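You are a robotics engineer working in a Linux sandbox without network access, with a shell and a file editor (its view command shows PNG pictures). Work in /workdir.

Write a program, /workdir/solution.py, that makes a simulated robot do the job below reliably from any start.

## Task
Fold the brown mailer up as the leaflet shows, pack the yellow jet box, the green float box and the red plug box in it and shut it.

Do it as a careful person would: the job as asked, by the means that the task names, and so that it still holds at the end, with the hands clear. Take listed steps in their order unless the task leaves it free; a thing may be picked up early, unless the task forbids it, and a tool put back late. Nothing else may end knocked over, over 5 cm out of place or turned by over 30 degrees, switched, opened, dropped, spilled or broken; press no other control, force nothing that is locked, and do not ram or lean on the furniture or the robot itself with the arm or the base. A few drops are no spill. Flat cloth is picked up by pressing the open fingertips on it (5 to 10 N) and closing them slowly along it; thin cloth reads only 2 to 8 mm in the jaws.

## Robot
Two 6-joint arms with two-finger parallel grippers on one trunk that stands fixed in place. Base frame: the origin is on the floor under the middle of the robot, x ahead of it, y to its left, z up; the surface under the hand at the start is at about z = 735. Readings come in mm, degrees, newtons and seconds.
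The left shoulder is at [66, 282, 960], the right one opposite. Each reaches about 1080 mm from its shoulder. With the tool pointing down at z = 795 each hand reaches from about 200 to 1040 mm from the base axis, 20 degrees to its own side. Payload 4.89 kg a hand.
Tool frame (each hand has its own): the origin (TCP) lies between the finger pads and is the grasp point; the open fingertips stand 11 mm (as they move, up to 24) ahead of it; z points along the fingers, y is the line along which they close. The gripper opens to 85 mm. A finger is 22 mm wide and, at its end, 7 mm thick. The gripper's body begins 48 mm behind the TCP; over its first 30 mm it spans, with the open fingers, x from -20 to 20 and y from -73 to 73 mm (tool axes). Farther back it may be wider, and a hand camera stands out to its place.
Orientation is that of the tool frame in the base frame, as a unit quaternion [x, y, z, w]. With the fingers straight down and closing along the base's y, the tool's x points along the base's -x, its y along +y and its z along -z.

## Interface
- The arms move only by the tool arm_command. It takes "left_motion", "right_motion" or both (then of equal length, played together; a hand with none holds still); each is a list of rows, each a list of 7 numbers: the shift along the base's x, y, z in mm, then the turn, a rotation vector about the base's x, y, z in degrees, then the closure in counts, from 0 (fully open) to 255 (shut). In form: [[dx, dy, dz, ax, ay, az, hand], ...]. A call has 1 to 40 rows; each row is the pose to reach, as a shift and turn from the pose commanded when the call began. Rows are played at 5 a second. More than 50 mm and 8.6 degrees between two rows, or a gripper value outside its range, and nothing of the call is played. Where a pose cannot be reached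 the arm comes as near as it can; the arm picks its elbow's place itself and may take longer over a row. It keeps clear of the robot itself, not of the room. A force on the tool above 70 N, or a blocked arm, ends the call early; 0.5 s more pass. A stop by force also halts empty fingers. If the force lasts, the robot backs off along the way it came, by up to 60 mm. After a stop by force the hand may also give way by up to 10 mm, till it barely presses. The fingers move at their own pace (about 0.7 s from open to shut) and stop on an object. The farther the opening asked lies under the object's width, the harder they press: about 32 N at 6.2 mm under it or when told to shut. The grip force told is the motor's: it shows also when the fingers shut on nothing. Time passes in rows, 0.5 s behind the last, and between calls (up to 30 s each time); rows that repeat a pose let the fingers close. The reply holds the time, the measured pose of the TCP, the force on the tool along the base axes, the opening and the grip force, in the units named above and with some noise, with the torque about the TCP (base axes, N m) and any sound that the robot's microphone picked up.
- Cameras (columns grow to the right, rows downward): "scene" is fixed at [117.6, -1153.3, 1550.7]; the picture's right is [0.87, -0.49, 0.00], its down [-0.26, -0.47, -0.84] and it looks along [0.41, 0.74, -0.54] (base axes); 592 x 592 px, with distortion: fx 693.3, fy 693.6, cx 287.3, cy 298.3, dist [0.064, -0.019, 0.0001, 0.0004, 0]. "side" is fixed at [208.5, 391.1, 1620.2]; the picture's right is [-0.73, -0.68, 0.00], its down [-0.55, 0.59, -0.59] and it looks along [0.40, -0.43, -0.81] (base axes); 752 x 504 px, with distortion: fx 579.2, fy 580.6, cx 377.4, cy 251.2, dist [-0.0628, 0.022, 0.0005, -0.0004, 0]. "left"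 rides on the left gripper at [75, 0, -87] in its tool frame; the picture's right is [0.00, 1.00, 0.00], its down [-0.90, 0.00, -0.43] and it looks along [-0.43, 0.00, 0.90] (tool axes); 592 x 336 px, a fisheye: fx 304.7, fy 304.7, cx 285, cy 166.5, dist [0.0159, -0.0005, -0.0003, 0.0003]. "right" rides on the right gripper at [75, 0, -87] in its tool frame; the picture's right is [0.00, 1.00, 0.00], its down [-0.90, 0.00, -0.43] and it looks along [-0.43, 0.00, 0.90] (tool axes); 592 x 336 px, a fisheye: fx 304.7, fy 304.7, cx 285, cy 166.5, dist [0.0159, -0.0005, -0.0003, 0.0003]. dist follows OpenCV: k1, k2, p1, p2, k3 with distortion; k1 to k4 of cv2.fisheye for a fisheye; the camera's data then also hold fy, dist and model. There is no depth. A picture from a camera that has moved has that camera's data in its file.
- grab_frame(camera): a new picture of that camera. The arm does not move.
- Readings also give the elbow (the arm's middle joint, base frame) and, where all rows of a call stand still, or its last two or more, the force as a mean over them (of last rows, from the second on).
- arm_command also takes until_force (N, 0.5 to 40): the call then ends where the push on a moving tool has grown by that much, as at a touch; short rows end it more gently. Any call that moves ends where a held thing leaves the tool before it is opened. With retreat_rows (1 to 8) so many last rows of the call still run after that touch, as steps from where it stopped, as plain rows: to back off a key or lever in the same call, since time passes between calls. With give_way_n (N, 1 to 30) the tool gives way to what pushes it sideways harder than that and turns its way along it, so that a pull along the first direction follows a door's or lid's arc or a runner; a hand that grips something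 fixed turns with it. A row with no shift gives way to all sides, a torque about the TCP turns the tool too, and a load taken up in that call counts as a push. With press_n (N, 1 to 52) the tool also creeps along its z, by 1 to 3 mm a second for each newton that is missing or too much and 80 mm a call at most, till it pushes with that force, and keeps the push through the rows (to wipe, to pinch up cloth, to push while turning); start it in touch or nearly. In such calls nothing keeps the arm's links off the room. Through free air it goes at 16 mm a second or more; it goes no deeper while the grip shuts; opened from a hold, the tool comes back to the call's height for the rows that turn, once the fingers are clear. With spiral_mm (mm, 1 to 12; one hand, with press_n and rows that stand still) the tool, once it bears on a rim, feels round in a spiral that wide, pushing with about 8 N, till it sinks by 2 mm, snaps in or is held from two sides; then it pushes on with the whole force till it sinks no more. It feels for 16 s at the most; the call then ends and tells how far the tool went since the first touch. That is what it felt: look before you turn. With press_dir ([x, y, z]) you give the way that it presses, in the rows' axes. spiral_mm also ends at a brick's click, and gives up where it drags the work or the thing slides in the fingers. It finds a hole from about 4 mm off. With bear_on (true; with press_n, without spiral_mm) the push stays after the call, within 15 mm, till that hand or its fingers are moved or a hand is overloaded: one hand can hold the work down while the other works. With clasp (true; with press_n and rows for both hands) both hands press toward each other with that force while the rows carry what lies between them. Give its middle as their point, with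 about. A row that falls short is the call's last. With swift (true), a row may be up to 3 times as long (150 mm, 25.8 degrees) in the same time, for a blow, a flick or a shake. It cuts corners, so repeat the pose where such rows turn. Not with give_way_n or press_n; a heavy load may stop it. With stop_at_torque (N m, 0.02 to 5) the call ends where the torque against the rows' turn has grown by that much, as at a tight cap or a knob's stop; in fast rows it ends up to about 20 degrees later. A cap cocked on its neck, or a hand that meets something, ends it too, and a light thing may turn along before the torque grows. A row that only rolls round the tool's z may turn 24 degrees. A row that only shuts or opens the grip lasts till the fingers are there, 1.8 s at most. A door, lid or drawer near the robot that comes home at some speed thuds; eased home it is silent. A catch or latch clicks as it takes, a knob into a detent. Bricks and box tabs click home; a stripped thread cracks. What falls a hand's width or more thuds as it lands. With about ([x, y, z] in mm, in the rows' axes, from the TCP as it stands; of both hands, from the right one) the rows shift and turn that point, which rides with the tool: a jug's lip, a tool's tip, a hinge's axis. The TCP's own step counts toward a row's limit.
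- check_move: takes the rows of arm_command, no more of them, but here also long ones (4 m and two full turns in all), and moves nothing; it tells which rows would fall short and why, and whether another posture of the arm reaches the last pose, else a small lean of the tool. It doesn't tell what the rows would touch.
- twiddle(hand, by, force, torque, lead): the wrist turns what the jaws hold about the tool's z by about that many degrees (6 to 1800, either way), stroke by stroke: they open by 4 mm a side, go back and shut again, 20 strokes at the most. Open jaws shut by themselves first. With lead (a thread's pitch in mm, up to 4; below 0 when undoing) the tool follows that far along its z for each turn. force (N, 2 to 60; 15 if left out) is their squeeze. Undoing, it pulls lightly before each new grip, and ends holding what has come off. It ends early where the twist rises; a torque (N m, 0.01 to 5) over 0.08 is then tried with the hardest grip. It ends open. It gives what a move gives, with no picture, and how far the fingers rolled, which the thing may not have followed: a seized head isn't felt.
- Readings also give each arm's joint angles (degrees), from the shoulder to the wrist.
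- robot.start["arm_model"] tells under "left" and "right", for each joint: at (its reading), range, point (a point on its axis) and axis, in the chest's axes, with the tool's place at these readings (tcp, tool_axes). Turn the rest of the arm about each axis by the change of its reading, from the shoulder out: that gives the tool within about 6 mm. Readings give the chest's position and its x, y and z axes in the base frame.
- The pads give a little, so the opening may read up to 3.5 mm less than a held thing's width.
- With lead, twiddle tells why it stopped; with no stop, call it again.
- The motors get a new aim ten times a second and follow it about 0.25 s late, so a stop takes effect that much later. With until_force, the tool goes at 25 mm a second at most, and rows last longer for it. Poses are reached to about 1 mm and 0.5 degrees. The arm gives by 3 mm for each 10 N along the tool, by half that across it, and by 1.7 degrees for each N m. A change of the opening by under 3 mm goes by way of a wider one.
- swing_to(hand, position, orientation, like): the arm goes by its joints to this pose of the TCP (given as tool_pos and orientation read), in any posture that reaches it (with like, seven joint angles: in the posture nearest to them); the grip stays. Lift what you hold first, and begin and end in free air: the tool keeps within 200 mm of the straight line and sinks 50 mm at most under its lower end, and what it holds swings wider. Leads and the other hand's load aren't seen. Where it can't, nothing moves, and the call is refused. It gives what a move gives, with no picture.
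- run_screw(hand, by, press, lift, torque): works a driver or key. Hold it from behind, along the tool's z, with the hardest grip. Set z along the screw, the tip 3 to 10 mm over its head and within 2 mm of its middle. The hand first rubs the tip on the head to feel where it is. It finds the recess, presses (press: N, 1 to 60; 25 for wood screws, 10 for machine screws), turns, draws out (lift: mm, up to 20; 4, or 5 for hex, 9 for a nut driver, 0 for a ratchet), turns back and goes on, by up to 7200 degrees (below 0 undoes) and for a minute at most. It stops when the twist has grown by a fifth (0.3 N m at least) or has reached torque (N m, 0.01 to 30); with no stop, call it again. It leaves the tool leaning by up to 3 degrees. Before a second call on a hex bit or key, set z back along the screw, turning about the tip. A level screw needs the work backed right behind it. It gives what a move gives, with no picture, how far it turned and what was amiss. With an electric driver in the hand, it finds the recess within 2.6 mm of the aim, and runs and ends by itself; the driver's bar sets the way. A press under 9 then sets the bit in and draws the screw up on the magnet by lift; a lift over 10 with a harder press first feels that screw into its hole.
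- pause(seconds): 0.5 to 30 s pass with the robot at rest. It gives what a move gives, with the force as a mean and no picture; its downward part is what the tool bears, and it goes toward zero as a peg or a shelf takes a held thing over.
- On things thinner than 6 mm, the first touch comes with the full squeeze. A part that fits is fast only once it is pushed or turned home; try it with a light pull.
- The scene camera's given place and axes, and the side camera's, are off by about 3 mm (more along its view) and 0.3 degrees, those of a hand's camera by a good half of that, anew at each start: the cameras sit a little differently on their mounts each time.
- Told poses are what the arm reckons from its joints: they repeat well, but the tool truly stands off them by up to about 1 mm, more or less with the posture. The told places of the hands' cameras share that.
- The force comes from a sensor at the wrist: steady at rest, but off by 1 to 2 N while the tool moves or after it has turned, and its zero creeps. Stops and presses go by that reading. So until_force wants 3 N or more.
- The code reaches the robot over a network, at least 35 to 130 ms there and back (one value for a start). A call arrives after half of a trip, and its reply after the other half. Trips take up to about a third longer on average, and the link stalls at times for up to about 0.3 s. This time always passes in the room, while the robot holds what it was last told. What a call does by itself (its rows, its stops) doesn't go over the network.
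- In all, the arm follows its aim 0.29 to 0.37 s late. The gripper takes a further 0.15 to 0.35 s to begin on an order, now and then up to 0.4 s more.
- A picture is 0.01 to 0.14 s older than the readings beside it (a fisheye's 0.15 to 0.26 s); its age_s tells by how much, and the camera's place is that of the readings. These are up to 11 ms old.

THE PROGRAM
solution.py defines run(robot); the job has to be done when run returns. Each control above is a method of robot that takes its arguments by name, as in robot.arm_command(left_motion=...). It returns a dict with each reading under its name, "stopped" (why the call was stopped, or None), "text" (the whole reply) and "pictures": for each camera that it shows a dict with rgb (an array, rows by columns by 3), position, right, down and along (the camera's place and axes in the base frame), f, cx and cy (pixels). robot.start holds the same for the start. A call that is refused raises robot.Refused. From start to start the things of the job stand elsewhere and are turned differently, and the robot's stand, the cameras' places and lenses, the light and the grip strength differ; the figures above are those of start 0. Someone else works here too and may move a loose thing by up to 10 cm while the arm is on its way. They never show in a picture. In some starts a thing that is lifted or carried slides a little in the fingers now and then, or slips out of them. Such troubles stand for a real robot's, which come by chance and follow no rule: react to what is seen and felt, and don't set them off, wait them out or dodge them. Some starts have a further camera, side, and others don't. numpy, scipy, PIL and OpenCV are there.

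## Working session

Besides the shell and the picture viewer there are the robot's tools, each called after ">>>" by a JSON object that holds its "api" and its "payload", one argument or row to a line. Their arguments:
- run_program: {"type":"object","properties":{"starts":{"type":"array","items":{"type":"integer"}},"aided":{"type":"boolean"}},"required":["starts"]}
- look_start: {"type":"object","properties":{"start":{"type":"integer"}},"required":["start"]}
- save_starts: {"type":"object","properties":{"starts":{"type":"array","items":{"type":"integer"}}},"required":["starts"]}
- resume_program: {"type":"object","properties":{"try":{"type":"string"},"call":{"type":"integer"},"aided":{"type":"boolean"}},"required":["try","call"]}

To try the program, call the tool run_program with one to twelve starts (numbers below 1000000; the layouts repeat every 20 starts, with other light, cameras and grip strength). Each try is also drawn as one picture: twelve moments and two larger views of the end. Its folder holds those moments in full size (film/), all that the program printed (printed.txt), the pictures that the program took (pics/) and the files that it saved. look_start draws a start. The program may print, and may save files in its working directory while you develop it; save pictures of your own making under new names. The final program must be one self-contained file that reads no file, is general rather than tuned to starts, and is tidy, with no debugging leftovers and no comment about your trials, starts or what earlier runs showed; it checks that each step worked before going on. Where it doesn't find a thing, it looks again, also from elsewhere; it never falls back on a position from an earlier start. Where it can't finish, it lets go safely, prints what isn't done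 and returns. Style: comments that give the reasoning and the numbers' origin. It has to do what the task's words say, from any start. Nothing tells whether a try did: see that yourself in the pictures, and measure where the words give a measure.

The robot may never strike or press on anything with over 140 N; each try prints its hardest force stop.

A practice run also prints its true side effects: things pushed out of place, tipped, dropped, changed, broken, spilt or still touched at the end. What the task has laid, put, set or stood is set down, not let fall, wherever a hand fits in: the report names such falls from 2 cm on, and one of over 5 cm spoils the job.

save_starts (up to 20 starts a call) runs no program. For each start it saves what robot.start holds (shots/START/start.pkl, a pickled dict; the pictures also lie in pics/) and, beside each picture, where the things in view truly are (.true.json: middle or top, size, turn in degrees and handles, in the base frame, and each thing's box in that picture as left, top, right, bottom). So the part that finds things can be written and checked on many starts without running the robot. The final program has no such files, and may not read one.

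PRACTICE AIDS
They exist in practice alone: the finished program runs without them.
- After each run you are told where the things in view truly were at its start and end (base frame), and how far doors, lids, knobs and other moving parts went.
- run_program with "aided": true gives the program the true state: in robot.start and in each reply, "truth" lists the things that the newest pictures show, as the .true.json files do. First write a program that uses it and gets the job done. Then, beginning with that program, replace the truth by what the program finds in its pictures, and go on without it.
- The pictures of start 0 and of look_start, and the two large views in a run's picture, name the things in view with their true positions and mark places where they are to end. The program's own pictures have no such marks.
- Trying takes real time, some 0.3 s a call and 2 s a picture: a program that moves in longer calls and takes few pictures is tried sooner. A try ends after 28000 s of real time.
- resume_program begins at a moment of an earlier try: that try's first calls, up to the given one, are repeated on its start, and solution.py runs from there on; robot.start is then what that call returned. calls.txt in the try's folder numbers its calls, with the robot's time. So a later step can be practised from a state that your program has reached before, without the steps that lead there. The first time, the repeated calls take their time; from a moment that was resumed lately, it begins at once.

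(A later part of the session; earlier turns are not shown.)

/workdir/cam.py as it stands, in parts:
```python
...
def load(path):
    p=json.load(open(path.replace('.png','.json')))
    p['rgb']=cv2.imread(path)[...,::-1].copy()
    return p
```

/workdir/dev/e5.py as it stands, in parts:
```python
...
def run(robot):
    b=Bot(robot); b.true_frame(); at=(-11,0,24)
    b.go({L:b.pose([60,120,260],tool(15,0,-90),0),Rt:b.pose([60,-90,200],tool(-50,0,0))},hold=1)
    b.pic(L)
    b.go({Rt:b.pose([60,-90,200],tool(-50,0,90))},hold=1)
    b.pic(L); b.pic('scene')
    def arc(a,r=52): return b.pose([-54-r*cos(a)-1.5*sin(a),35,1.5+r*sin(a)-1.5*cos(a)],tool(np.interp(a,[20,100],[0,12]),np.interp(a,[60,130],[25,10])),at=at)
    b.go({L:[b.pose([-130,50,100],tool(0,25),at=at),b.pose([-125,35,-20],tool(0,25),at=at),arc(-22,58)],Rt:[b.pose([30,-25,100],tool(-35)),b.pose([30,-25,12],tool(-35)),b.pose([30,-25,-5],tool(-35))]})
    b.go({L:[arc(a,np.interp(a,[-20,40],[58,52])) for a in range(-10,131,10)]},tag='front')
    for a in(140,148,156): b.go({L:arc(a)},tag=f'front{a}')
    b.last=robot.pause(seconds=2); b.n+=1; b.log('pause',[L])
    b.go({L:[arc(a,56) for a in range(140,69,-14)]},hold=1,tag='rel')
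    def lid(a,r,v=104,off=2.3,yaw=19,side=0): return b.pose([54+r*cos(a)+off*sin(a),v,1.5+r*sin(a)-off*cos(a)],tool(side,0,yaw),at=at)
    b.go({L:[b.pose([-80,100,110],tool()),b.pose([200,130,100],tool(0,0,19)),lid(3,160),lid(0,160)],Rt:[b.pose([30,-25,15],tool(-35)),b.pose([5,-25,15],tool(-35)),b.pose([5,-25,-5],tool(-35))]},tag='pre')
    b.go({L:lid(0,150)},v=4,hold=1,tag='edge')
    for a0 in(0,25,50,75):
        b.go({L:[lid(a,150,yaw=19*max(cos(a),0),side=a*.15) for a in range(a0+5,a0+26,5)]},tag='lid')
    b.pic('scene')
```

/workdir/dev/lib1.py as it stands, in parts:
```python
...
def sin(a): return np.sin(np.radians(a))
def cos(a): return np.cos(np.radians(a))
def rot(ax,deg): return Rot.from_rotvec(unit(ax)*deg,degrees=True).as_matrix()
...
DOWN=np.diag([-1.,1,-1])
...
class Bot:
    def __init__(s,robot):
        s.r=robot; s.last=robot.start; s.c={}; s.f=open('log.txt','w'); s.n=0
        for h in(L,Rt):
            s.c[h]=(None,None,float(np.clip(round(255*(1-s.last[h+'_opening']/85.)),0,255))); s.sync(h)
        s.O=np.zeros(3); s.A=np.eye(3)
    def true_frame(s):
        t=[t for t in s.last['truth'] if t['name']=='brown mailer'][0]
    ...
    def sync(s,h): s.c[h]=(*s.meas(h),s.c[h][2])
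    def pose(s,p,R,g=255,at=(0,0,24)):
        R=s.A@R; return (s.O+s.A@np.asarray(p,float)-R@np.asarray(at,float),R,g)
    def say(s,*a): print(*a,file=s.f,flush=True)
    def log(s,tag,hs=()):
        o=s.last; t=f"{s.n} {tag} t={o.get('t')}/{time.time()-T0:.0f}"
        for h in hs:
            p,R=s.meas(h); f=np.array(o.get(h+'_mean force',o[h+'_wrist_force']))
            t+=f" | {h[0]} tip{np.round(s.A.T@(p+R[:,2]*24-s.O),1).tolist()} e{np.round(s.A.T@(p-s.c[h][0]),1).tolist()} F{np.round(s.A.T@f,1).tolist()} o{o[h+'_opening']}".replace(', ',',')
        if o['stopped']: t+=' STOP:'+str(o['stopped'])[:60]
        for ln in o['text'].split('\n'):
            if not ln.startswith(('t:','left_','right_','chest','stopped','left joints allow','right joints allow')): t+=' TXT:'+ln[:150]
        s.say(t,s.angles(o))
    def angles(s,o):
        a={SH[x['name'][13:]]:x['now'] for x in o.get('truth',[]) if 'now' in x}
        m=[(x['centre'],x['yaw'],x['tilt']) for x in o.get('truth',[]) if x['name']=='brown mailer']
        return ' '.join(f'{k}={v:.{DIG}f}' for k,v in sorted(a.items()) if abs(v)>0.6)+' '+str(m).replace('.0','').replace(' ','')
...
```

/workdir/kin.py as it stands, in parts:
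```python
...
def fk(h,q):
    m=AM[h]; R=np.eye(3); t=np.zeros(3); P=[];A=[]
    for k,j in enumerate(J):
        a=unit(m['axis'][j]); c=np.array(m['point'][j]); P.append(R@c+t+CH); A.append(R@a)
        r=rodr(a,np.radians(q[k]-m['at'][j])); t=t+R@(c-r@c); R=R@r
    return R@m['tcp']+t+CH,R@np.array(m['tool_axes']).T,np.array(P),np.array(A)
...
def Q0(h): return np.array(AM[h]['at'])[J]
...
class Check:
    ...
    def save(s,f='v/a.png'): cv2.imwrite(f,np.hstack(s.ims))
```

View /workdir/v/a.png

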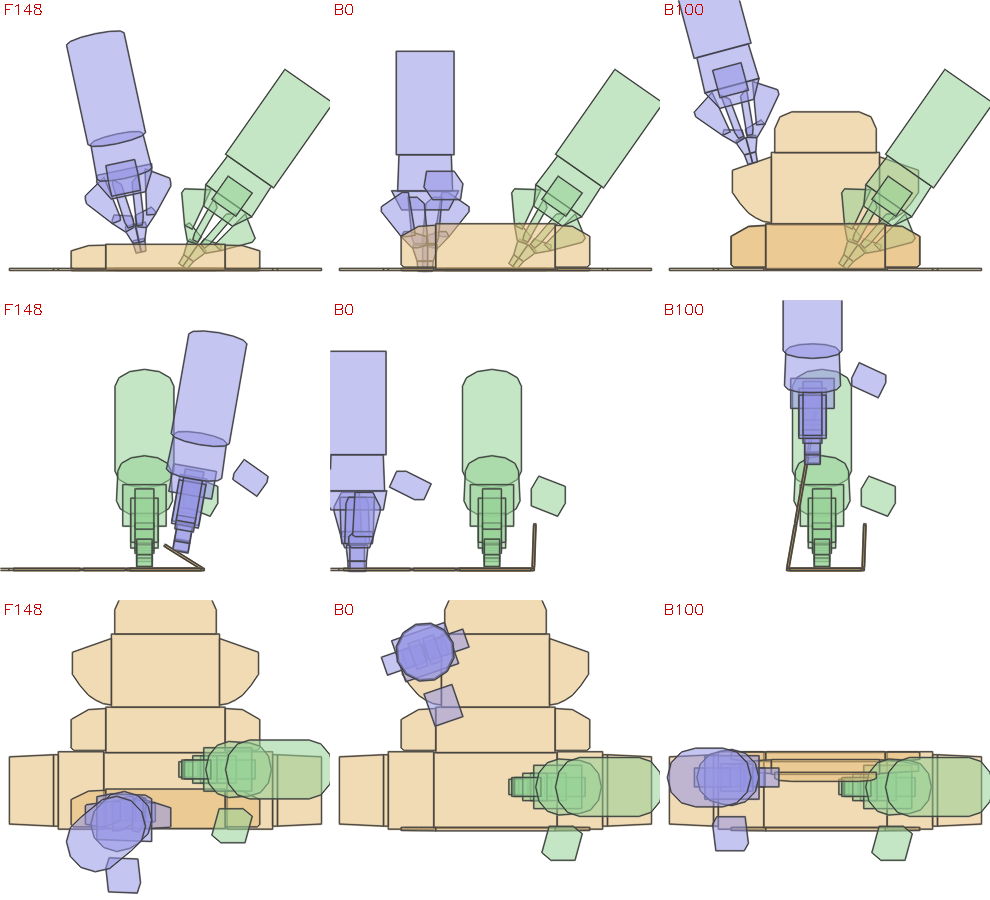

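```bash
cd /workdir; sed -i 's/tool(side,0,yaw),at=at)/tool(side,0,yaw),at=(11,0,24))/; s/b.pose(\[5,-25,15\],tool(-35)),b.pose(\[5,-25,-5\],tool(-35))/b.pose([-8,-25,15],tool(-35,10)),b.pose([-8,-25,-4],tool(-35,10))/; s/b.pose(\[200,130,100\]/b.pose([220,130,100]/' dev/e5.py; cat dev/lib1.py dev/e5.py > solution.py
```

```text
(no output)
```

>>> {"api": "run_program", "payload": {
  "starts": [14],
  "aided": true
}}

```text
start 14: the program ran to its end; ended at 35 s after 19 calls; force stops 0; side effects: parts mailer is still touched; picture: runs/009_start14/film.png
truly, at the start (base frame, mm): brown mailer middle [510.0, 83.0, 736.0], turned -90.0 degrees; yellow jet box middle [510.0, 402.0, 743.0], turned -81.0 degrees; brown mailer inside top [514.0, 83.0, 738.0], turned -90.0 degrees; green float box middle [678.0, 319.0, 747.0], turned -146.0 degrees; red plug box middle [494.0, -287.0, 746.0], turned -45.0 degrees; brown mailer left inner wall middle [509.0, 275.0, 736.0], turned to 0.0 degrees (shut 90.0, open 0.0); brown mailer left wall top middle [509.0, 240.0, 736.0], turned to 0.0 degrees (shut 90.0, open 0.0); brown mailer left outer wall middle [510.0, 204.0, 736.0], turned to -0.0 degrees (shut 90.0, open 0.0); brown mailer left front ear middle [425.0, 192.0, 736.0], turned to -0.0 degrees (shut 90.0, open 0.0); brown mailer left back ear middle [595.0, 192.0, 736.0], turned to 0.0 degrees (shut 90.0, open 0.0); brown mailer left lid wing middle [681.0, 184.0, 736.0], turned to 0.0 degrees (shut 90.0, open 0.0); mailer leaflet middle [747.0, -348.0, 868.0], turned -91.0 degrees; brown mailer right back ear middle [595.0, -25.0, 736.0], turned to 0.0 degrees (shut 90.0, open 0.0); brown mailer front wall middle [424.0, 83.0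, 736.0], turned to -0.0 degrees (shut 90.0, open 0.0); brown mailer right lid wing middle [682.0, -17.0, 736.0], turned to 0.0 degrees (shut 90.0, open 0.0); brown mailer back wall middle [597.0, 83.0, 736.0], turned to -0.0 degrees (shut 90.0, open 0.0)
truly, at the end (base frame, mm): brown mailer middle [510.0, 84.0, 736.0], turned -90.0 degrees; yellow jet box middle [510.0, 402.0, 743.0], turned -81.0 degrees; brown mailer inside top [514.0, 84.0, 738.0], turned -90.0 degrees; green float box middle [678.0, 319.0, 747.0], turned -146.0 degrees; red plug box middle [494.0, -287.0, 746.0], turned -45.0 degrees; brown mailer front wall middle [453.0, 84.0, 769.0], turned to 84.8 degrees (shut 90.0, open 0.0); brown mailer right outer wall middle [510.0, -37.0, 736.0], turned to 0.0 degrees (shut 90.0, open 0.0); brown mailer right front ear middle [445.0, -24.0, 767.0], turned to -19.6 degrees (shut 90.0, open 0.0); brown mailer back wall middle [596.0, 84.0, 742.0], turned to 9.6 degrees (shut 90.0, open 0.0); brown mailer right back ear middle [595.0, -25.0, 742.0], turned to 0.0 degrees (shut 90.0, open 0.0); brown mailer right wall top middle [510.0, -73.0, 737.0], turned to -0.0 degrees (shut 90.0, open 0.0); brown mailer right inner wall middle [510.0, -108.0, 737.0], turned to -0.0 degrees (shut 90.0, open 0.0); brown mailer left front ear middle [445.0, 191.0, 767.0], turned to -19.6 degrees (shut 90.0, open 0.0); brown mailer left outer wall middle [510.0, 205.0, 737.0], turned to 0.0 degrees (shut 90.0, open 0.0); brown mailer left back ear middle [594.0, 193.0, 742.0], turned to 0.0 degrees (shut 90.0, open 0.0); brown mailer left wall top middle [510.0, 241.0, 737.0], turned to -0.0 degrees (shut 90.0, open 0.0)
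truly, parts that move: brown mailer left inner wall turns from 90 (shut) to 0 (open) degrees: 0 at the start, 0 to 0 on the way, 0 at the end; brown mailer left wall top turns from 90 (shut) to 0 (open) degrees: 0 at the start, 0 to 0 on the way, -0 at the end; brown mailer left outer wall turns from 90 (shut) to 0 (open) degrees: -0 at the start, -0 to 0.1 on the way, 0 at the end; brown mailer left front ear turns from 90 (shut) to 0 (open) degrees: -0 at the start, -44.7 to -0 on the way, -19.6 at the end; brown mailer left back ear turns from 90 (shut) to 0 (open) degrees: 0 at the start, 0 to 0 on the way, 0 at the end; brown mailer left lid wing turns from 90 (shut) to 0 (open) degrees: 0 at the start, -0.2 to 10 on the way, -0.2 at the end; brown mailer right back ear turns from 90 (shut) to 0 (open) degrees: 0 at the start, 0 to 0 on the way, 0 at the end; brown mailer front wall turns from 90 (shut) to 0 (open) degrees: -0 at the start, -0 to 151.3 on the way, 84.8 at the end
```

```bash
cd /workdir; cat > last.sh <<'E'
d=$(ls -d runs/* | tail -1); echo $d; cut -c1-${1:-230} $d/log.txt
E
cat > mont.py <<'E'
import cv2,numpy as np,glob,sys
# mont.py run scale cols pattern...
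d=sorted(glob.glob(f'runs/{sys.argv[1]}*'))[-1]; sc=float(sys.argv[2]); nc=int(sys.argv[3])
fs=[f for p in sys.argv[4:] for f in sorted(glob.glob(f'{d}/pics/{p}.png')) if '/000_' not in f]
ims=[]
for f in fs:
    im=cv2.resize(cv2.imread(f),None,fx=sc,fy=sc,interpolation=cv2.INTER_AREA if sc<1 else cv2.INTER_CUBIC); cv2.putText(im,f.split('/')[-1][:-4],(3,14),0,.5,(0,255,255)); ims.append(im)
rows=[]
for i in range(0,len(ims),nc):
    r=ims[i:i+nc]; H=max(x.shape[0] for x in r); rows.append(np.hstack([np.pad(x,((0,H-x.shape[0]),(0,0),(0,0))) for x in r]))
Wd=max(r.shape[1] for r in rows); cv2.imwrite('v/a.png',np.vstack([np.pad(r,((0,0),(0,Wd-r.shape[1]),(0,0))) for r in rows]))
E
sh last.sh; python3 mont.py 009 1 2 '*left' '*scene'
```

```text
runs/009_start14
1  t=3.3/6 | l tip[59.6,120.5,260.2] e[-0.4,0.4,0.2] F[1.4,-1.2,0.0] o85.2 | r tip[60.4,-90.2,200.1] e[0.4,-0.2,0.2] F[0.4,0.7,-0.2] o0.0  [([510,83,736],-90,0)]
2 pic left  [([510,83,736],-90,0)]
3  t=6.8/15 | r tip[60.0,-89.7,200.3] e[0.0,0.3,0.3] F[-2.4,3.6,-0.8] o0.0  [([510,83,736],-90,0)]
4 pic left  [([510,83,736],-90,0)]
5 pic scene  [([510,83,736],-90,0)]
6  t=11.1/29 | l tip[-118.6,34.9,-26.5] e[-1.4,0.0,-0.2] F[-3.5,0.5,-0.8] o0.0 | r tip[30.7,-24.8,4.1] e[0.6,0.1,8.9] F[-3.2,0.0,20.3] o0.0  [([510,83,736],-90,0)]
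7 front t=14.9/42 | l tip[-33.6,35.1,41.6] e[-1.0,0.2,1.2] F[-2.8,0.0,0.9] o0.0 F=128 [([511,84,736],-90,0)]
8 front140 t=15.8/46 | l tip[-27.1,35.3,36.2] e[-1.2,0.4,2.0] F[-4.3,0.8,4.4] o0.0 F=137 Lfe=-3 Rfe=-3 [([511,84,736],-90,0)]
9 front148 t=16.7/49 | l tip[-23.6,35.4,31.9] e[-2.1,0.5,3.5] F[-7.5,2.0,8.5] o0.0 F=143 Lfe=-15 Rfe=-15 [([511,84,736],-90,0)]
10 front156 t=17.6/53 | l tip[-20.3,35.2,27.5] e[-2.4,0.3,5.4] F[-10.5,1.7,15.0] o0.0 F=148 Lfe=-29 Rfe=-29 [([511,84,736],-90,0)]
11 pause t=20.2/61 | l tip[-18.6,35.2,25.5] e[-0.8,0.3,3.4] F[-6.3,1.4,9.8] o0.0 F=151 Lfe=-45 Rfe=-45 [([511,84,736],-90,0)]
12 rel t=22.3/69 | l tip[-84.9,35.4,50.1] e[-0.3,0.4,0.7] F[0.1,0.0,-0.6] o0.0 F=85 Lfe=-20 Rfe=-20 [([511,84,736],-90,0)]
13 pre t=26.2/80 | l tip[224.2,107.3,-0.3] e[-0.2,-0.2,0.5] F[-0.3,0.7,1.2] o0.0 | r tip[-7.8,-25.1,5.0] e[0.2,-0.4,8.7] F[-4.6,-1.0,21.6] o0.0 F=85 Rfe=-20 [([511,84,736],-90,0)]
14 edge t=27.7/86 | l tip[217.7,109.3,0.0] e[3.1,1.7,0.8] F[8.8,3.6,-0.1] o0.0 F=85 Rfe=-20 [([510,84,736],-90,0)]
15 lid t=29.4/93 | l tip[202.8,108.9,63.1] e[1.3,1.6,0.6] F[5.0,2.4,0.0] o0.0 B=15 F=85 Lid=13 Lw=8 Rfe=-20 [([510,84,736],-90,0)]
16 lid t=31.1/99 | l tip[163.6,106.9,116.1] e[0.6,0.6,1.5] F[4.2,3.0,2.1] o0.0 B=39 F=85 Lid=14 Lw=10 Rfe=-20 [([510,84,736],-90,0)]
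17 lid t=32.9/104 | l tip[106.0,105.0,146.1] e[-0.1,0.1,0.5] F[0.4,1.3,-0.3] o0.0 B=10 F=85 Lfe=-20 Rfe=-20 [([510,84,736],-90,0)]
18 lid t=34.6/110 | l tip[40.7,103.8,149.4] e[-0.5,-0.2,-0.2] F[0.6,1.2,-0.1] o0.0 B=10 F=85 Lfe=-20 Rfe=-20 [([510,84,736],-90,0)]
19 pic scene B=10 F=85 Lfe=-20 Rfe=-20 [([510,84,736],-90,0)]
```

View /workdir/v/a.png

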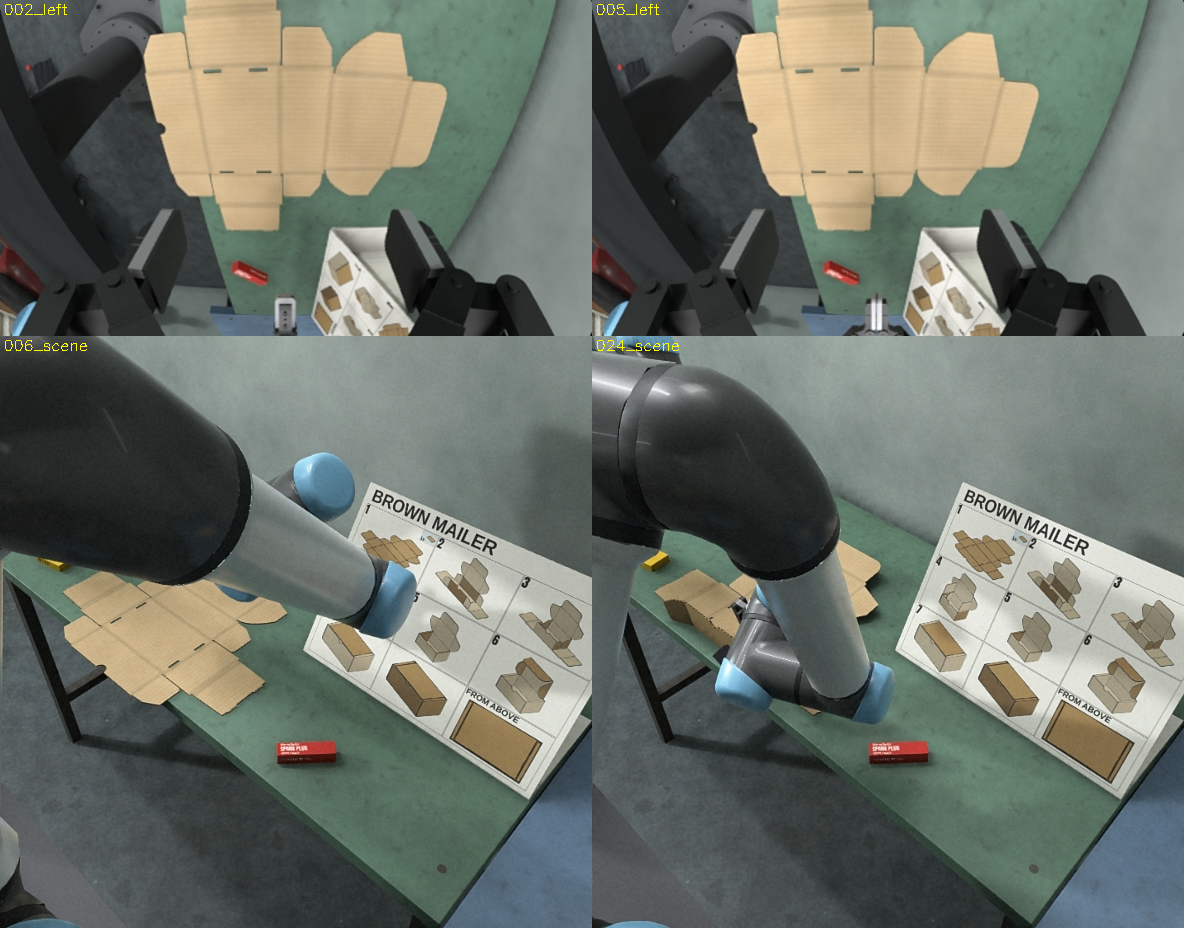

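```bash
cd /workdir; python3 - <<'E'
s=open('dev/lib1.py').read()
s=s.replace("def pose(s,p,R,g=255,at=(0,0,24)):","def pose(s,p,R,g=255,at=(0,0,24),**ang):")
s=s.replace("        s.O=np.zeros(3); s.A=np.eye(3)\n","""        s.O=np.zeros(3); s.A=np.eye(3); s.hist={}
        if RESUME:
            s.n=RESUME[1]; s.hist={k:v for k,v in pickle.load(open(f'/workdir/runs/{RESUME[0]}/state.pkl','rb')).items() if k<=s.n}
            s.c,s.O,s.A=s.hist[max(s.hist)]; s.c=dict(s.c)
""").replace("DIG=0","DIG=0; RESUME=None")
s=s.replace("""        s.say(t,s.angles(o))
""","""        s.say(t,s.angles(o)); s.hist[s.n]=(dict(s.c),s.O,s.A); pickle.dump(s.hist,open('state.pkl','wb'))
""")
s+='''    def pause(s,t,hs=()):
        s.last=s.r.pause(seconds=t); s.n+=1; s.log('pause',hs)
def tool(side=0,fwd=0,yaw=0): return rot(V,-fwd)@rot(U,-side)@rot(W,yaw)@DOWN
def counts(o): return float(np.clip(255*(1-o/85),0,255))
def tipz(o): return np.sqrt(57.5**2-(o/2-5.6)**2)-33.2
lerp=np.interp
'''
open('dev/lib1.py','w').write(s)
E
cat > dry.py <<'E'
import sys
from kin import *
import kin
class P(tuple): pass
O=[float(x) for x in sys.argv[2].split(',')]; DRAW=sys.argv[3].split(',') if len(sys.argv)>3 else []; ONLY=sys.argv[4].split(',') if len(sys.argv)>4 else None
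class Bot(Check):
    def __init__(s,r):
        Check.__init__(s,[*O,735]); s.ang={}; s.c={h:(*fk(h,Q0(h))[:2],0) for h in(L,Rt)}; global B; B=s; s.last={'text':''}
    def true_frame(s): pass
    def pic(s,*a): pass
    pause=say=log=pic
    shift=kin.Bot.shift
    def pose(s,p,R,g=255,at=(0,0,24),**ang):
        x=P(kin.Bot.pose(s,p,R,g,at)); x.ang=ang; return x
    def go(s,way,tag='',**k):
        way={h:(x if isinstance(x,list) else [x]) for h,x in way.items()}; n=max(map(len,way.values()))
        for i in range(n):
            ps={h:x[min(i,len(x)-1)] for h,x in way.items()}
            for x in ps.values(): s.ang.update(getattr(x,'ang',{}))
            import io,contextlib
            with contextlib.redirect_stdout(io.StringIO()) as f: s.at(ps,s.ang,f'{tag}.{i}',f'{tag}.{i}' in DRAW,quiet=i not in(0,n-1),thr=5)
            if ONLY is None or any(tag.startswith(o) for o in ONLY): print(f.getvalue(),end='')
exec(open(sys.argv[1]).read()); run(None)
if B.ims: B.save()
E
cat > dev/steps.py <<'E'
SG={L:1,Rt:-1}; OTHER={L:Rt,Rt:L}
def base_hold(b,h,u,v,side=35,fwd=0,high=None):
    s=SG[h]; R=tool(s*side,fwd); lo=3+7*sin(side)+11*sin(abs(fwd))
    return [b.pose([u,s*v,w],R) for w in ([high] if high else [])+[lo+8,lo-11]]
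def wing_hold(b,h):
    s=SG[h]; R=tool(s*25,0,-s*90)
    return [b.pose([0,s*185,w],R,counts(65),(0,0,tipz(65))) for w in(50,15,-2)]
def wall_pt(k,a,r,v,off=1.5): return np.array([k*(54+r*cos(a)+off*sin(a)),v,1.5+r*sin(a)-off*cos(a)])
def front_wall(b):
    at=(-11,0,24)
    def arc(a,r=52,dn=0): return b.pose(wall_pt(-1,a,r,35)-dn*W,tool(lerp(a,[20,100],[0,12]),lerp(a,[60,130],[25,10])),at=at,F=max(a,0))
    b.go({L:[b.pose([-135,50,100],tool(0,25),at=at),b.pose([-128,35,-12],tool(0,25),at=at),arc(-14,62)],Rt:base_hold(b,Rt,30,25,high=100)},tag='fpre')
    b.go({L:[arc(a,lerp(a,[-10,60],[60,52])) for a in range(0,141,10)]+[arc(142,52,5)]},hold=18,tag='front')
    b.go({L:[arc(a,56) for a in range(135,69,-13)]},tag='frel')
def back_wall(b):
    def lid(a,r,v=104,off=2.3,dn=0,yaw=19,side=0,**k): return b.pose(wall_pt(1,a,r,v,off)-dn*W,tool(side,0,yaw),at=(11,0,24),**{'B':a,**k})
    b.go({L:[b.pose([-85,70,90],tool(10),F=85),b.pose([60,140,100],tool(10)),b.pose([225,110,60],tool(0,0,19)),lid(3,160),lid(0,160)]},tag='bpre')
    b.go({Rt:[b.shift(Rt,[0,0,20])]+base_hold(b,Rt,-8,25,35,10)},tag='bhold')
    def edge(a,r): return lid(a,r,yaw=19*cos(a),side=19*sin(a))
    b.go({L:edge(0,150)},v=4,tag='bedge')
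    b.go({L:[edge(a,150) for a in range(5,51,5)]},hold=6,tag='blift')
    b.go({L:[edge(a,150) for a in range(44,19,-6)]+[edge(17,156),edge(15,164)]},tag='bset')
    b.go({L:[lid(2,163,B=15),lid(15,150,dn=22)]+[lid(a,lerp(a,[20,60,90],[149,148,140]),v=lerp(a,[70,95],[104,85]),dn=lerp(a,[20,60],[20,22]),yaw=19*max(cos(a),0),side=lerp(a,[20,70],[0,15])) for a in range(23,96,8)]},tag='braise')
    b.go({Rt:[b.shift(Rt,[0,-10,20]),b.pose([-8,-150,40],tool(-35,10))]+wing_hold(b,Rt)},tag='bhop')
    b.go({L:[lid(a,r,v,1.5,yaw=0,side=10) for a,r,v in[(105,110,60),(115,100,40),(120,80,25),(124,52,15),(130,52,15),(136,52,15),(141,52,15)]]+[lid(142,52,15,1.5,5,0,10)]},v=20,hold=18,tag='bover')
    b.go({L:[lid(a,r,v,1.5,yaw=0,side=sd) for a,r,v,sd in[(135,54,15,10),(125,54,30,10),(115,70,60,15),(105,100,90,20),(95,120,104,25),(85,125,104,25),(75,125,104,25)]]},v=20,tag='brel')
def ear(b,h,k):
    s=SG[h]; nm=h[0].upper()+('be' if k>0 else 'fe')
    def sweep(psi,r=38,w=14,gap=0):
        d=np.array([-k*sin(psi),s*cos(psi),0]); n=np.array([k*cos(psi),s*sin(psi),0])
        R=tool(s*lerp(psi,[60,130],[52,30]),lerp(psi,[20,110],[0,14])) if k>0 else tool(s*32,lerp(psi,[60,140],[8,0]))
        sup=11*abs(n@R[:,0])+7*abs(n@R[:,1])
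        return b.pose(np.array([k*55,s*85.2,w])+r*d+(1.5+sup+gap)*n,R,**{nm:max(psi,0) if not gap else(0 if psi<45 else 90),'B':85,'F':85})
    b.go({h:[sweep(0,80,50,-45),sweep(-15,75,16,4),sweep(-20,40,14,4)]},tag=nm+'pre')
    b.go({h:[sweep(a) for a in range(0,161,16)]},hold=10,tag=nm)
    b.go({h:[sweep(a) for a in(140,120,100)]+[sweep(85,gap=3),sweep(80,w=30,gap=25)]},tag=nm+'rel')
def side_wall(b,h):
    s=SG[h]; N=h[0].upper()
    def tip(v,w,side,o=0,pad=False,**k): return b.pose([-2,s*v,w],tool(s*side),counts(o),(0,-s*(o/2+(0 if pad else 7)),tipz(o)),**{N+a:x for a,x in k.items()})
    def arc(a,r,side=0,off=2.2,gap=0,**k): return b.pose([-2,s*(88.2+r*cos(a)+off*sin(a)),1.5+r*sin(a)-off*cos(a)],tool(s*side),counts(gap),(0,-s*(gap/2+7),tipz(gap)),**{N+'o':k.get('o',a)})
    b.go({h:[tip(232,40,0),tip(229,8,0),arc(0,140)]},tag=N+'spre')
    b.go({h:arc(0,131.5)},v=4,tag=N+'sedge')
    b.go({h:[arc(a,131.5-a*a/400) for a in range(5,51,5)]},hold=5,tag=N+'slift')
    b.go({h:[arc(a,131.5-a*a/400) for a in range(42,19,-7)]+[arc(16,136),arc(14,146)]},tag=N+'sset')
    b.go({h:[arc(3.5,140,30,o=12),arc(3.5,127,35,o=12)]+[arc(a,lerp(a,[10,60],[124,114]),35,1.5,gap=lerp(a,[48,90],[0,48])) for a in range(10,91,10)]},tag=N+'sraise')
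    def roll(g):
        a=lerp(g,[60,130],[48,40]); top=min(g,90)*.5+max(g-90,0)*.5
        hv=88.2-6.8*sin(top); hw=66.5+6.8*cos(top)
        v=hv-a*sin(g)+1.5*cos(g); w=hw+a*cos(g)+1.5*sin(g)
        o=48 if g<100 else float(np.clip(90.5-v,0,48))
        return b.pose([-2,s*v,w],tool(s*lerp(g,[20,90,130],[30,8,0])),counts(o),(0,-s*(o/2+lerp(g,[85,100],[7,0])),tipz(o)),**{N+'o':90,N+'t':top,N+'i':g-top})
    b.go({h:[roll(g) for g in range(10,91,10)]},tag=N+'sroll')
    b.go({h:[roll(g) for g in range(100,141,10)]},tag=N+'sroll2')
    b.go({h:[roll(g) for g in range(150,171,10)]},tag=N+'sroll3')
    p=roll(180)
    b.go({h:(p[0],p[1],255)},hold=4,tag=N+'sclick')
E
cat > dev/e6.py <<'E'
def run(robot):
    b=Bot(robot); b.true_frame()
    b.go({L:b.pose([30,60,260],tool(0,0,0),0)},hold=1)
    b.pic(L)
    front_wall(b); back_wall(b)
    b.go({L:[b.pose([100,170,130],tool(35),B=85),b.pose([70,190,60],tool(50))]},tag='tr')
    ear(b,L,1); ear(b,L,-1)
    b.go({L:[b.pose([-15,130,90],tool(30))]+base_hold(b,L,-5,20,25,5,90)},tag='lh')
    b.go({Rt:[b.shift(Rt,[0,0,40]),b.pose([10,-190,60],tool(-45))]},tag='tr')
    ear(b,Rt,1); ear(b,Rt,-1)
    side_wall(b,Rt)
E
cat dev/steps.py dev/e6.py > /tmp/x.py; python3 dry.py /tmp/x.py 510,83 bover.0,Lbe.2,Lbe.10,Rsraise.1,Rsroll2.3 | sed 's/|r base\*0//; s/|l base\*0//; s/|r Ri\*0//' | paste -sd';' | fold -w 2000
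```

```text
.0 |l q[16,9,99,108,90,16] |r;fpre.0 |l q[33,6,146,174,103,31] |r q[21,30,110,154,58,25];fpre.1 |l table-8 |r;fpre.2 |l q[33,34,144,199,103,31] F*2 F:pad1 table-11 |r q[21,43,110,167,58,25] base*0 base:pad0 table3;front.0 |l q[33,31,144,196,103,31] F*0 table4  base:pad0 table3;front.1 |l F*0  base:pad0 table3;front.2 |l F*0  base:pad0 table3;front.3 |l F*0 F:pad4  base:pad0 table3;front.4 |l F*0 F:pad3  base:pad0 table3;front.5 |l F*0 F:pad1  base:pad0 table3;front.6 |l F*0 F:pad0  base:pad0 table3;front.7 |l F*0 F:pad1  base:pad0 table3;front.8 |l F*0 F:pad2  base:pad0 Rfe:cam5 table3;front.9 |l F*0 F:pad4  base:pad0 table3;front.10 |l F*0  base:pad0 table3;front.11 |l F*0  base:pad0 table3;front.12 |l F*0  base:pad0 table3;front.13 |l F*0  base:pad0 table3;front.14 |l F*0  base:pad0 table3;front.15 |l q[16,23,131,167,81,16] F*0  base:pad0 table3;frel.0 |l q[16,21,131,165,81,16] F*0  base:pad0 table3;frel.1 |l F*0  base:pad0 table3;frel.2 |l F*0  base:pad0 table3;frel.3 |l F*0  base:pad0 table3;frel.4 |l F*0 F:pad4  base:pad0 Rfe:cam5 table3;frel.5 |l q[25,19,143,186,92,23] F*0 F:pad4  base:pad0 table3;bpre.0 |l q[13,7,133,142,80,13]  base:pad0 table3;bpre.1 |l  base:pad0 table3;bpre.2 |l  base:pad0 table3;bpre.3 |l  base:pad0 table3;bpre.4 |l q[8,46,85,131,90,27]  base:pad0 table3;bhold.0 |l |r q[21,40,110,164,58,25];bhold.1 |l |r;bhold.2 |l |r q[24,42,119,185,62,27] base*0 base:pad0 table3;bedge.0 |l q[8,45,87,132,90,27] Lw*0  base:pad0 table3;blift.0 |l q[7,43,88,131,88,26] Lw*0  base:pad0 table3;blift.1 |l Lw*0  base:pad0 table3;blift.2 |l Lw*0  base:pad0 table3;blift.3 |l Lw*0  base:pad0 table3;blift.4 |l Lw*0  base:pad0 table3;blift.5 |l Lw*0  base:pad0 table3;blift.6 |l Lw*0  base:pad0 table3;blift.7 |l Lw*0  base:pad0 table3;blift.8 |l Lw*0  base:pad0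 table3;blift.9 |l q[3,28,97,126,75,15] Lw*0  base:pad0 table3;bset.0 |l q[3,30,95,127,77,17] Lw*0  base:pad0 table3;bset.1 |l Lw*0  base:pad0 table3;bset.2 |l Lw*0  base:pad0 table3;bset.3 |l Lw*0  base:pad0 t
able3;bset.4 |l Lw*0  base:pad0 table3;bset.5 |l Lw*2  base:pad0 table3;bset.6 |l q[6,41,86,128,85,24]  base:pad0 table3;braise.0 |l q[8,45,85,130,90,27] Lid:fol5 T:fol4  base:pad0 table3;braise.1 |l Lw:pad0  base:pad0 table3;braise.2 |l Lw:pad0  base:pad0 table3;braise.3 |l Lw:pad0  base:pad0 table3;braise.4 |l Lw:pad0  base:pad0 table3;braise.5 |l Lw:pad0  base:pad0 table3;braise.6 |l T:coup4 Lw:pad0  base:pad0 table3;braise.7 |l T:coup4 Lw:pad0  base:pad0 table3;braise.8 |l T:coup3 Lw:pad0  base:pad0 table3;braise.9 |l Lid:fol5 T:coup0 Lw*2 Lw:pad0  base:pad0 table3;braise.10 |l Lid:fol0 T:coup0 Lw*1 Lw:fol0  base:pad0 table3;braise.11 |l q[5,17,114,133,75,6] Lid*1 Lid:fol0 T:fol1 Lw*0 Lw:pad0  base:pad0 table3;bhop.0 |l Lid*1 Lid:fol0 T:fol1 Lw*0 Lw:pad0 |r q[23,38,121,183,62,26];bhop.1 |l Lid*1 Lid:fol0 T:fol1 Lw*0 Lw:pad0 |r;bhop.2 |l Lid*1 Lid:fol0 T:fol1 Lw*0 Lw:pad0 |r;bhop.3 |l Lid*1 Lid:fol0 T:fol1 Lw*0 Lw:pad0 |r;bhop.4 |l Lid*1 Lid:fol0 T:fol1 Lw*0 Lw:pad0 |r q[9,32,125,161,65,-80] Ri*0 Ri:pad3;bover.0 |l q[11,18,114,134,80,11] Lid*0 Lid:link1 T:body3 Lw:link1  Ri:pad3;bover.1 |l Lid*0 T:cam1  Ri:pad3;bover.2 |l Lid*0 T:cam0  Ri:pad3;bover.3 |l B*0 T:cam0  Ri:pad3;bover.4 |l B*0 T:cam0  Ri:pad3;bover.5 |l B*0  Ri:pad3;bover.6 |l B*0  Ri:pad3;bover.7 |l q[16,28,115,146,80,16] B*0  Ri:pad3;brel.0 |l q[16,27,115,144,80,16] B*0  Ri:pad3;brel.1 |l B*0 T:cam0  Ri:pad3;brel.2 |l B*3 Lid*0 Lid:pad5 T:cam0  Ri:pad3;brel.3 |l Lw*0 Lw:link0  Ri:pad3;brel.4 |l Lw*0 Lw:fol0  Ri:pad3;brel.5 |l Lw*0 Lw:pad0  Ri:pad3;brel.6 |l q[-1,21,110,131,65,-2] Lw*0 Lw:pad0  Ri:pad3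;tr.0 |l q[-13,20,112,123,56,-15]  Ri:pad3;tr.1 |l q[-21,28,119,124,44,-31]  Ri:pad3;Lbepre.0 |l q[-21,26,127,129,43,-32]  Ri:pad3;Lbepre.1 |l  Ri:pad3;Lbepre.2 |l q[-13,37,118,139,40,-21]  Ri:pad3;Lbe.0 |l q[-15,36,121,139,40,-23] Lbe*0 Lbe:pad0  Ri:pad3;Lbe.1 |l Lbe*0 Lbe:pad1  Ri:pad3;Lbe.2 |l Lbe*0 Lbe:pad4  Ri:pad3;Lbe.3 |l Lbe*0  Ri:pad3;Lbe.4 |l Lbe*0  Ri:pad3;Lbe.5 |l Lbe*0  Ri:pad3;Lbe.6 |l Lbe
*0  Ri:pad3;Lbe.7 |l Lbe*0  Ri:pad3;Lbe.8 |l Lbe*0  Ri:pad3;Lbe.9 |l Lbe*0  Ri:pad3;Lbe.10 |l q[2,32,132,179,61,2] Lbe*0  Ri:pad3;Lberel.0 |l q[1,31,134,179,60,1] Lbe*0  Ri:pad3;Lberel.1 |l Lbe*0  Ri:pad3;Lberel.2 |l Lbe*0  Ri:pad3;Lberel.3 |l  Ri:pad3;Lberel.4 |l q[-15,29,134,156,44,-21]  Ri:pad3;Lfepre.0 |l q[-15,16,140,154,57,-18]  Ri:pad3;Lfepre.1 |l  Ri:pad3;Lfepre.2 |l q[-10,21,150,173,57,-11]  Ri:pad3;Lfe.0 |l q[-10,22,147,171,57,-12] Lfe*0 Lfe:fol0  Ri:pad3;Lfe.1 |l Lfe*0 Lfe:fol2  Ri:pad3;Lfe.2 |l Lfe*0 Lfe:pad4  Ri:pad3;Lfe.3 |l Lfe*0 Lfe:pad5  Ri:pad3;Lfe.4 |l Lfe*0  Ri:pad3;Lfe.5 |l Lfe*0  Ri:pad3;Lfe.6 |l Lfe*0  Ri:pad3;Lfe.7 |l Lfe*0  Ri:pad3;Lfe.8 |l Lfe*0  Ri:pad3;Lfe.9 |l Lfe*0 Lfe:pad5  Ri:pad3;Lfe.10 |l q[1,26,134,160,58,1] Lfe*0 Lfe:link1  Ri:pad3;Lferel.0 |l q[0,26,133,159,58,0] Lfe*0  Ri:pad3;Lferel.1 |l Lfe*0  Ri:pad3;Lferel.2 |l Lfe*0  Ri:pad3;Lferel.3 |l  Ri:pad3;Lferel.4 |l q[-9,21,139,160,58,-11]  Ri:pad3;lh.0 |l q[-8,12,131,138,60,-9]  Ri:pad3;lh.1 |l  Ri:pad3;lh.2 |l Lfe:coup0 Lbe:coup4  Ri:pad3;lh.3 |l q[9,31,129,169,66,10] base*0 base:pad1 Lfe:coup0 Lbe:coup2 table4  Ri:pad3;tr.0  base:pad1 Lfe:coup0 Lbe:coup2 table4 |r q[9,26,125,155,65,-80];tr.1  base:pad1 Lfe:coup0 Lbe:coup2 table4 |r q[-1,27,128,154,45,-2];Rbepre.0  base:pad1 Lfe:coup0 Lbe:coup2 table4 |r q[-1,33,126,158,38,-1];Rbepre.1  base:pad1 Lfe:coup0 Lbe:coup2 table4 |r;Rbepre.2  base:pad1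 Lfe:coup0 Lbe:coup2 table4 |r q[4,44,113,163,38,7];Rbe.0  base:pad1 Lfe:coup0 Lbe:coup2 table4 |r q[4,43,116,164,38,6] Rbe*0 Rbe:pad0;Rbe.1  base:pad1 Lfe:coup0 Lbe:coup2 table4 |r Rbe*0 Rbe:pad1;Rbe.2  base:pad1 Lfe:coup0 Lbe:coup2 table4 |r Rbe*0 Rbe:pad4;Rbe.3  base:pad1 Lfe:coup0 Lbe:coup2 table4 |r Rbe*0;Rbe.4  base:pad1 Lfe:coup0 Lbe:coup2 table4 |r Rbe*0;Rbe.5  base:pad1 Lfe:coup0 Lbe:coup2 table4 |r Rbe*0;Rbe.6  base:pad1 Lfe:coup0 Lbe:coup2 table4 |r Rbe*0;Rbe.7  base:pad1 Lfe:coup0 Lbe:coup2 table4 |r Rbe*0;Rbe.8  base:pad1 Lfe:coup0 Lbe:coup2 table4 |r Rbe*0;Rbe.9  base:pad1 Lfe
:coup0 Lbe:coup2 table4 |r Rbe*0;Rbe.10  base:pad1 Lfe:coup0 Lbe:coup2 table4 |r q[22,39,118,181,67,23] Rbe*0 HH45;Rberel.0  base:pad1 Lfe:coup0 Lbe:coup2 table4 |r q[21,38,120,182,67,23] Rbe*0;Rberel.1  base:pad1 Lfe:coup0 Lbe:coup2 table4 |r Rbe*0;Rberel.2  base:pad1 Lfe:coup0 Lbe:coup2 table4 |r Rbe*0;Rberel.3  base:pad1 Lfe:coup0 Lbe:coup2 table4 |r;Rberel.4  base:pad1 Lfe:coup0 Lbe:coup2 table4 |r q[7,37,127,180,46,9];Rfepre.0  base:pad1 Lfe:coup0 Lbe:coup2 table4 |r q[9,24,133,171,60,10];Rfepre.1  base:pad1 Lfe:coup0 Lbe:coup2 table4 |r;Rfepre.2  base:pad1 Lfe:coup0 Lbe:coup2 table4 |r q[17,31,138,186,62,20];Rfe.0  base:pad1 Lfe:coup0 Lbe:coup2 table4 |r q[16,31,136,184,61,18] Rfe*0 Rfe:fol0;Rfe.1  base:pad1 Lfe:coup0 Lbe:coup2 table4 |r Rfe*0 Rfe:fol2;Rfe.2  base:pad1 Lfe:coup0 Lbe:coup2 table4 |r Rfe*0 Rfe:pad4;Rfe.3  base:pad1 Lfe:coup0 Lbe:coup2 table4 |r Rfe*0 Rfe:pad5;Rfe.4  base:pad1 Lfe:coup0 Lbe:coup2 table4 |r Rfe*0;Rfe.5  base:pad1 Lfe:coup0 Lbe:coup2 table4 |r Rfe*0;Rfe.6  base:pad1 Lfe:coup0 Lbe:coup2 table4 |r Rfe*0;Rfe.7  base:pad1 Lfe:coup0 Lbe:coup2 table4 |r Rfe*0;Rfe.8  base:pad1 Lfe:coup0 Lbe:coup2 table4 |r Rfe*0;Rfe.9  base:pad1 Lfe:coup0 Lbe:coup2 table4 |r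 Rfe*0 Rfe:pad5;Rfe.10  base:pad1 Lfe:coup0 Lbe:coup2 table4 |r q[21,35,120,168,60,25] Rfe*0 Rfe:link1 HH50;Rferel.0  base:pad1 Lfe:coup0 Lbe:coup2 table4 |r q[20,35,120,167,60,23] Rfe*0;Rferel.1  base:pad1 Lfe:coup0 Lbe:coup2 table4 |r Rfe*0;Rferel.2  base:pad1 Lfe:coup0 Lbe:coup2 table4 |r Rfe*0;Rferel.3  base:pad1 Lfe:coup0 Lbe:coup2 table4 |r;Rferel.4  base:pad1 Lfe:coup0 Lbe:coup2 table4 |r q[14,29,129,173,60,16];Rspre.0  base:pad1 Lfe:coup0 Lbe:coup2 table4 |r q[16,23,120,143,90,16];Rspre.1  base:pad1 Lfe:coup0 Lbe:coup2 table4 |r;Rspre.2  base:pad1 Lfe:coup0 Lbe:coup2 table4 |r q[16,28,120,149,90,16];Rsedge.0  base:pad1 Lfe:coup0 Lbe:coup2 table4 |r q[17,28,120,148,90,17] Ri*0;Rslift.0  base:pad1 Lfe:coup0 Lbe:coup2 table4 |r q[17,27,120,146,90,17] Ri*0;Rslift.1  base:pad1 Lfe:c
oup0 Lbe:coup2 table4 ;Rslift.2  base:pad1 Lfe:coup0 Lbe:coup2 table4 ;Rslift.3  base:pad1 Lfe:coup0 Lbe:coup2 table4 ;Rslift.4  base:pad1 Lfe:coup0 Lbe:coup2 table4 ;Rslift.5  base:pad1 Lfe:coup0 Lbe:coup2 table4 ;Rslift.6  base:pad1 Lfe:coup0 Lbe:coup2 table4 ;Rslift.7  base:pad1 Lfe:coup0 Lbe:coup2 table4 ;Rslift.8  base:pad1 Lfe:coup0 Lbe:coup2 table4 ;Rslift.9  base:pad1 Lfe:coup0 Lbe:coup2 table4 |r q[22,20,112,132,90,22] Ri*0 Ri:pad5;Rsset.0  base:pad1 Lfe:coup0 Lbe:coup2 table4 |r q[21,20,114,134,90,21] Ri*0;Rsset.1  base:pad1 Lfe:coup0 Lbe:coup2 table4 ;Rsset.2  base:pad1 Lfe:coup0 Lbe:coup2 table4 ;Rsset.3  base:pad1 Lfe:coup0 Lbe:coup2 table4 ;Rsset.4  base:pad1 Lfe:coup0 Lbe:coup2 table4 |r Ri*1;Rsset.5  base:pad1 Lfe:coup0 Lbe:coup2 table4 |r q[16,23,120,143,90,16];Rsraise.0  base:pad1 Lfe:coup0 Lbe:coup2 table4 |r q[0,28,130,158,60,0];Rsraise.1  base:pad1 Lfe:coup0 Lbe:coup2 table4 |r Ri:pad4;Rsraise.2  base:pad1 Lfe:coup0 Lbe:coup2 table4  Ri:pad4;Rsraise.3  base:pad1 Lfe:coup0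 Lbe:coup2 table4  Ri:pad2;Rsraise.4  base:pad1 Lfe:coup0 Lbe:coup2 table4  Ri:pad0;Rsraise.5  base:pad1 Lfe:coup0 Lbe:coup2 table4  Ri:pad0;Rsraise.6  base:pad1 Lfe:coup0 Lbe:coup2 table4  Ri:pad0;Rsraise.7  base:pad1 Lfe:coup0 Lbe:coup2 table4  Ri:pad0;Rsraise.8  base:pad1 Lfe:coup0 Lbe:coup2 table4  Ri:pad2;Rsraise.9  base:pad1 Lfe:coup0 Lbe:coup2 table4  Ri:pad5;Rsraise.10  base:pad1 Lfe:coup0 Lbe:coup2 table4 |r q[13,22,122,153,56,15] Ri*0;Rsroll.0  base:pad1 Lfe:coup0 Lbe:coup2 table4 |r q[16,21,119,149,61,18] Ri*0;Rsroll.1  base:pad1 Lfe:coup0 Lbe:coup2 table4 ;Rsroll.2  base:pad1 Lfe:coup0 Lbe:coup2 table4 ;Rsroll.3  base:pad1 Lfe:coup0 Lbe:coup2 table4 ;Rsroll.4  base:pad1 Lfe:coup0 Lbe:coup2 table4  HH50;Rsroll.5  base:pad1 Lfe:coup0 Lbe:coup2 table4  HH44;Rsroll.6  base:pad1 Lfe:coup0 Lbe:coup2 table4  HH42;Rsroll.7  base:pad1 Lfe:coup0 Lbe:coup2 table4  HH39;Rsroll.8  base:pad1 Lfe:coup0 Lbe:coup2 table4 |r q[29,29,106,138,83,29] Ro*1 Rt*2 Ri*0 HH30;Rsroll2.0  base:p
ad1 Lfe:coup0 Lbe:coup2 table4 |r q[30,30,104,137,85,30] Ro*0 Rt*0 Rt:pad5 Ri*0 HH21;Rsroll2.1  base:pad1 Lfe:coup0 Lbe:coup2 table4 |r Ro*1 Ro:pad2 Rt*2 Rt:pad2 Ri*0 HH17;Rsroll2.2  base:pad1 Lfe:coup0 Lbe:coup2 table4 |r Ro*1 Ro:pad1 Rt:pad2 Ri*0 HH16;Rsroll2.3  base:pad1 Lfe:coup0 Lbe:coup2 table4 |r Ro*1 Ro:pad1 Rt:pad2 Ri*0 HH16;Rsroll2.4  base:pad1 Lfe:coup0 Lbe:coup2 table4 |r q[31,33,102,135,90,31] Rfe:pad4 Rbe:pad4 Ro*1 Ro:pad1 Rt:pad2 Ri*0 HH18;Rsroll3.0  base:pad1 Lfe:coup0 Lbe:coup2 table4 |r q[31,33,103,136,90,31] Rfe:pad4 Rbe:pad4 Ro*1 Ro:pad1 Rt:pad2 Ri*0 HH20;Rsroll3.1  base:pad1 Lfe:coup0 Lbe:coup2 table4 |r Rfe:pad4 Rbe:pad4 Ro*1 Ro:pad1 Rt:pad2 Ri*0 HH22;Rsroll3.2  base:pad1 Lfe:coup0 Lbe:coup2 table4 |r q[31,33,104,137,90,31] Rfe:pad4 Rbe:pad4 Ro*1 Ro:pad1 Rt:pad3 Ri*0 Ri:pad3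 HH24;Rsclick.0  base:pad1 Lfe:coup0 Lbe:coup2 table4 |r q[30,33,104,137,90,30] Rfe*0 Rfe:pad0 Rbe*0 Rbe:pad0 Ro*0 Ro:pad0 Rt:fol0 Ri*0 Ri:pad0 HH27
```

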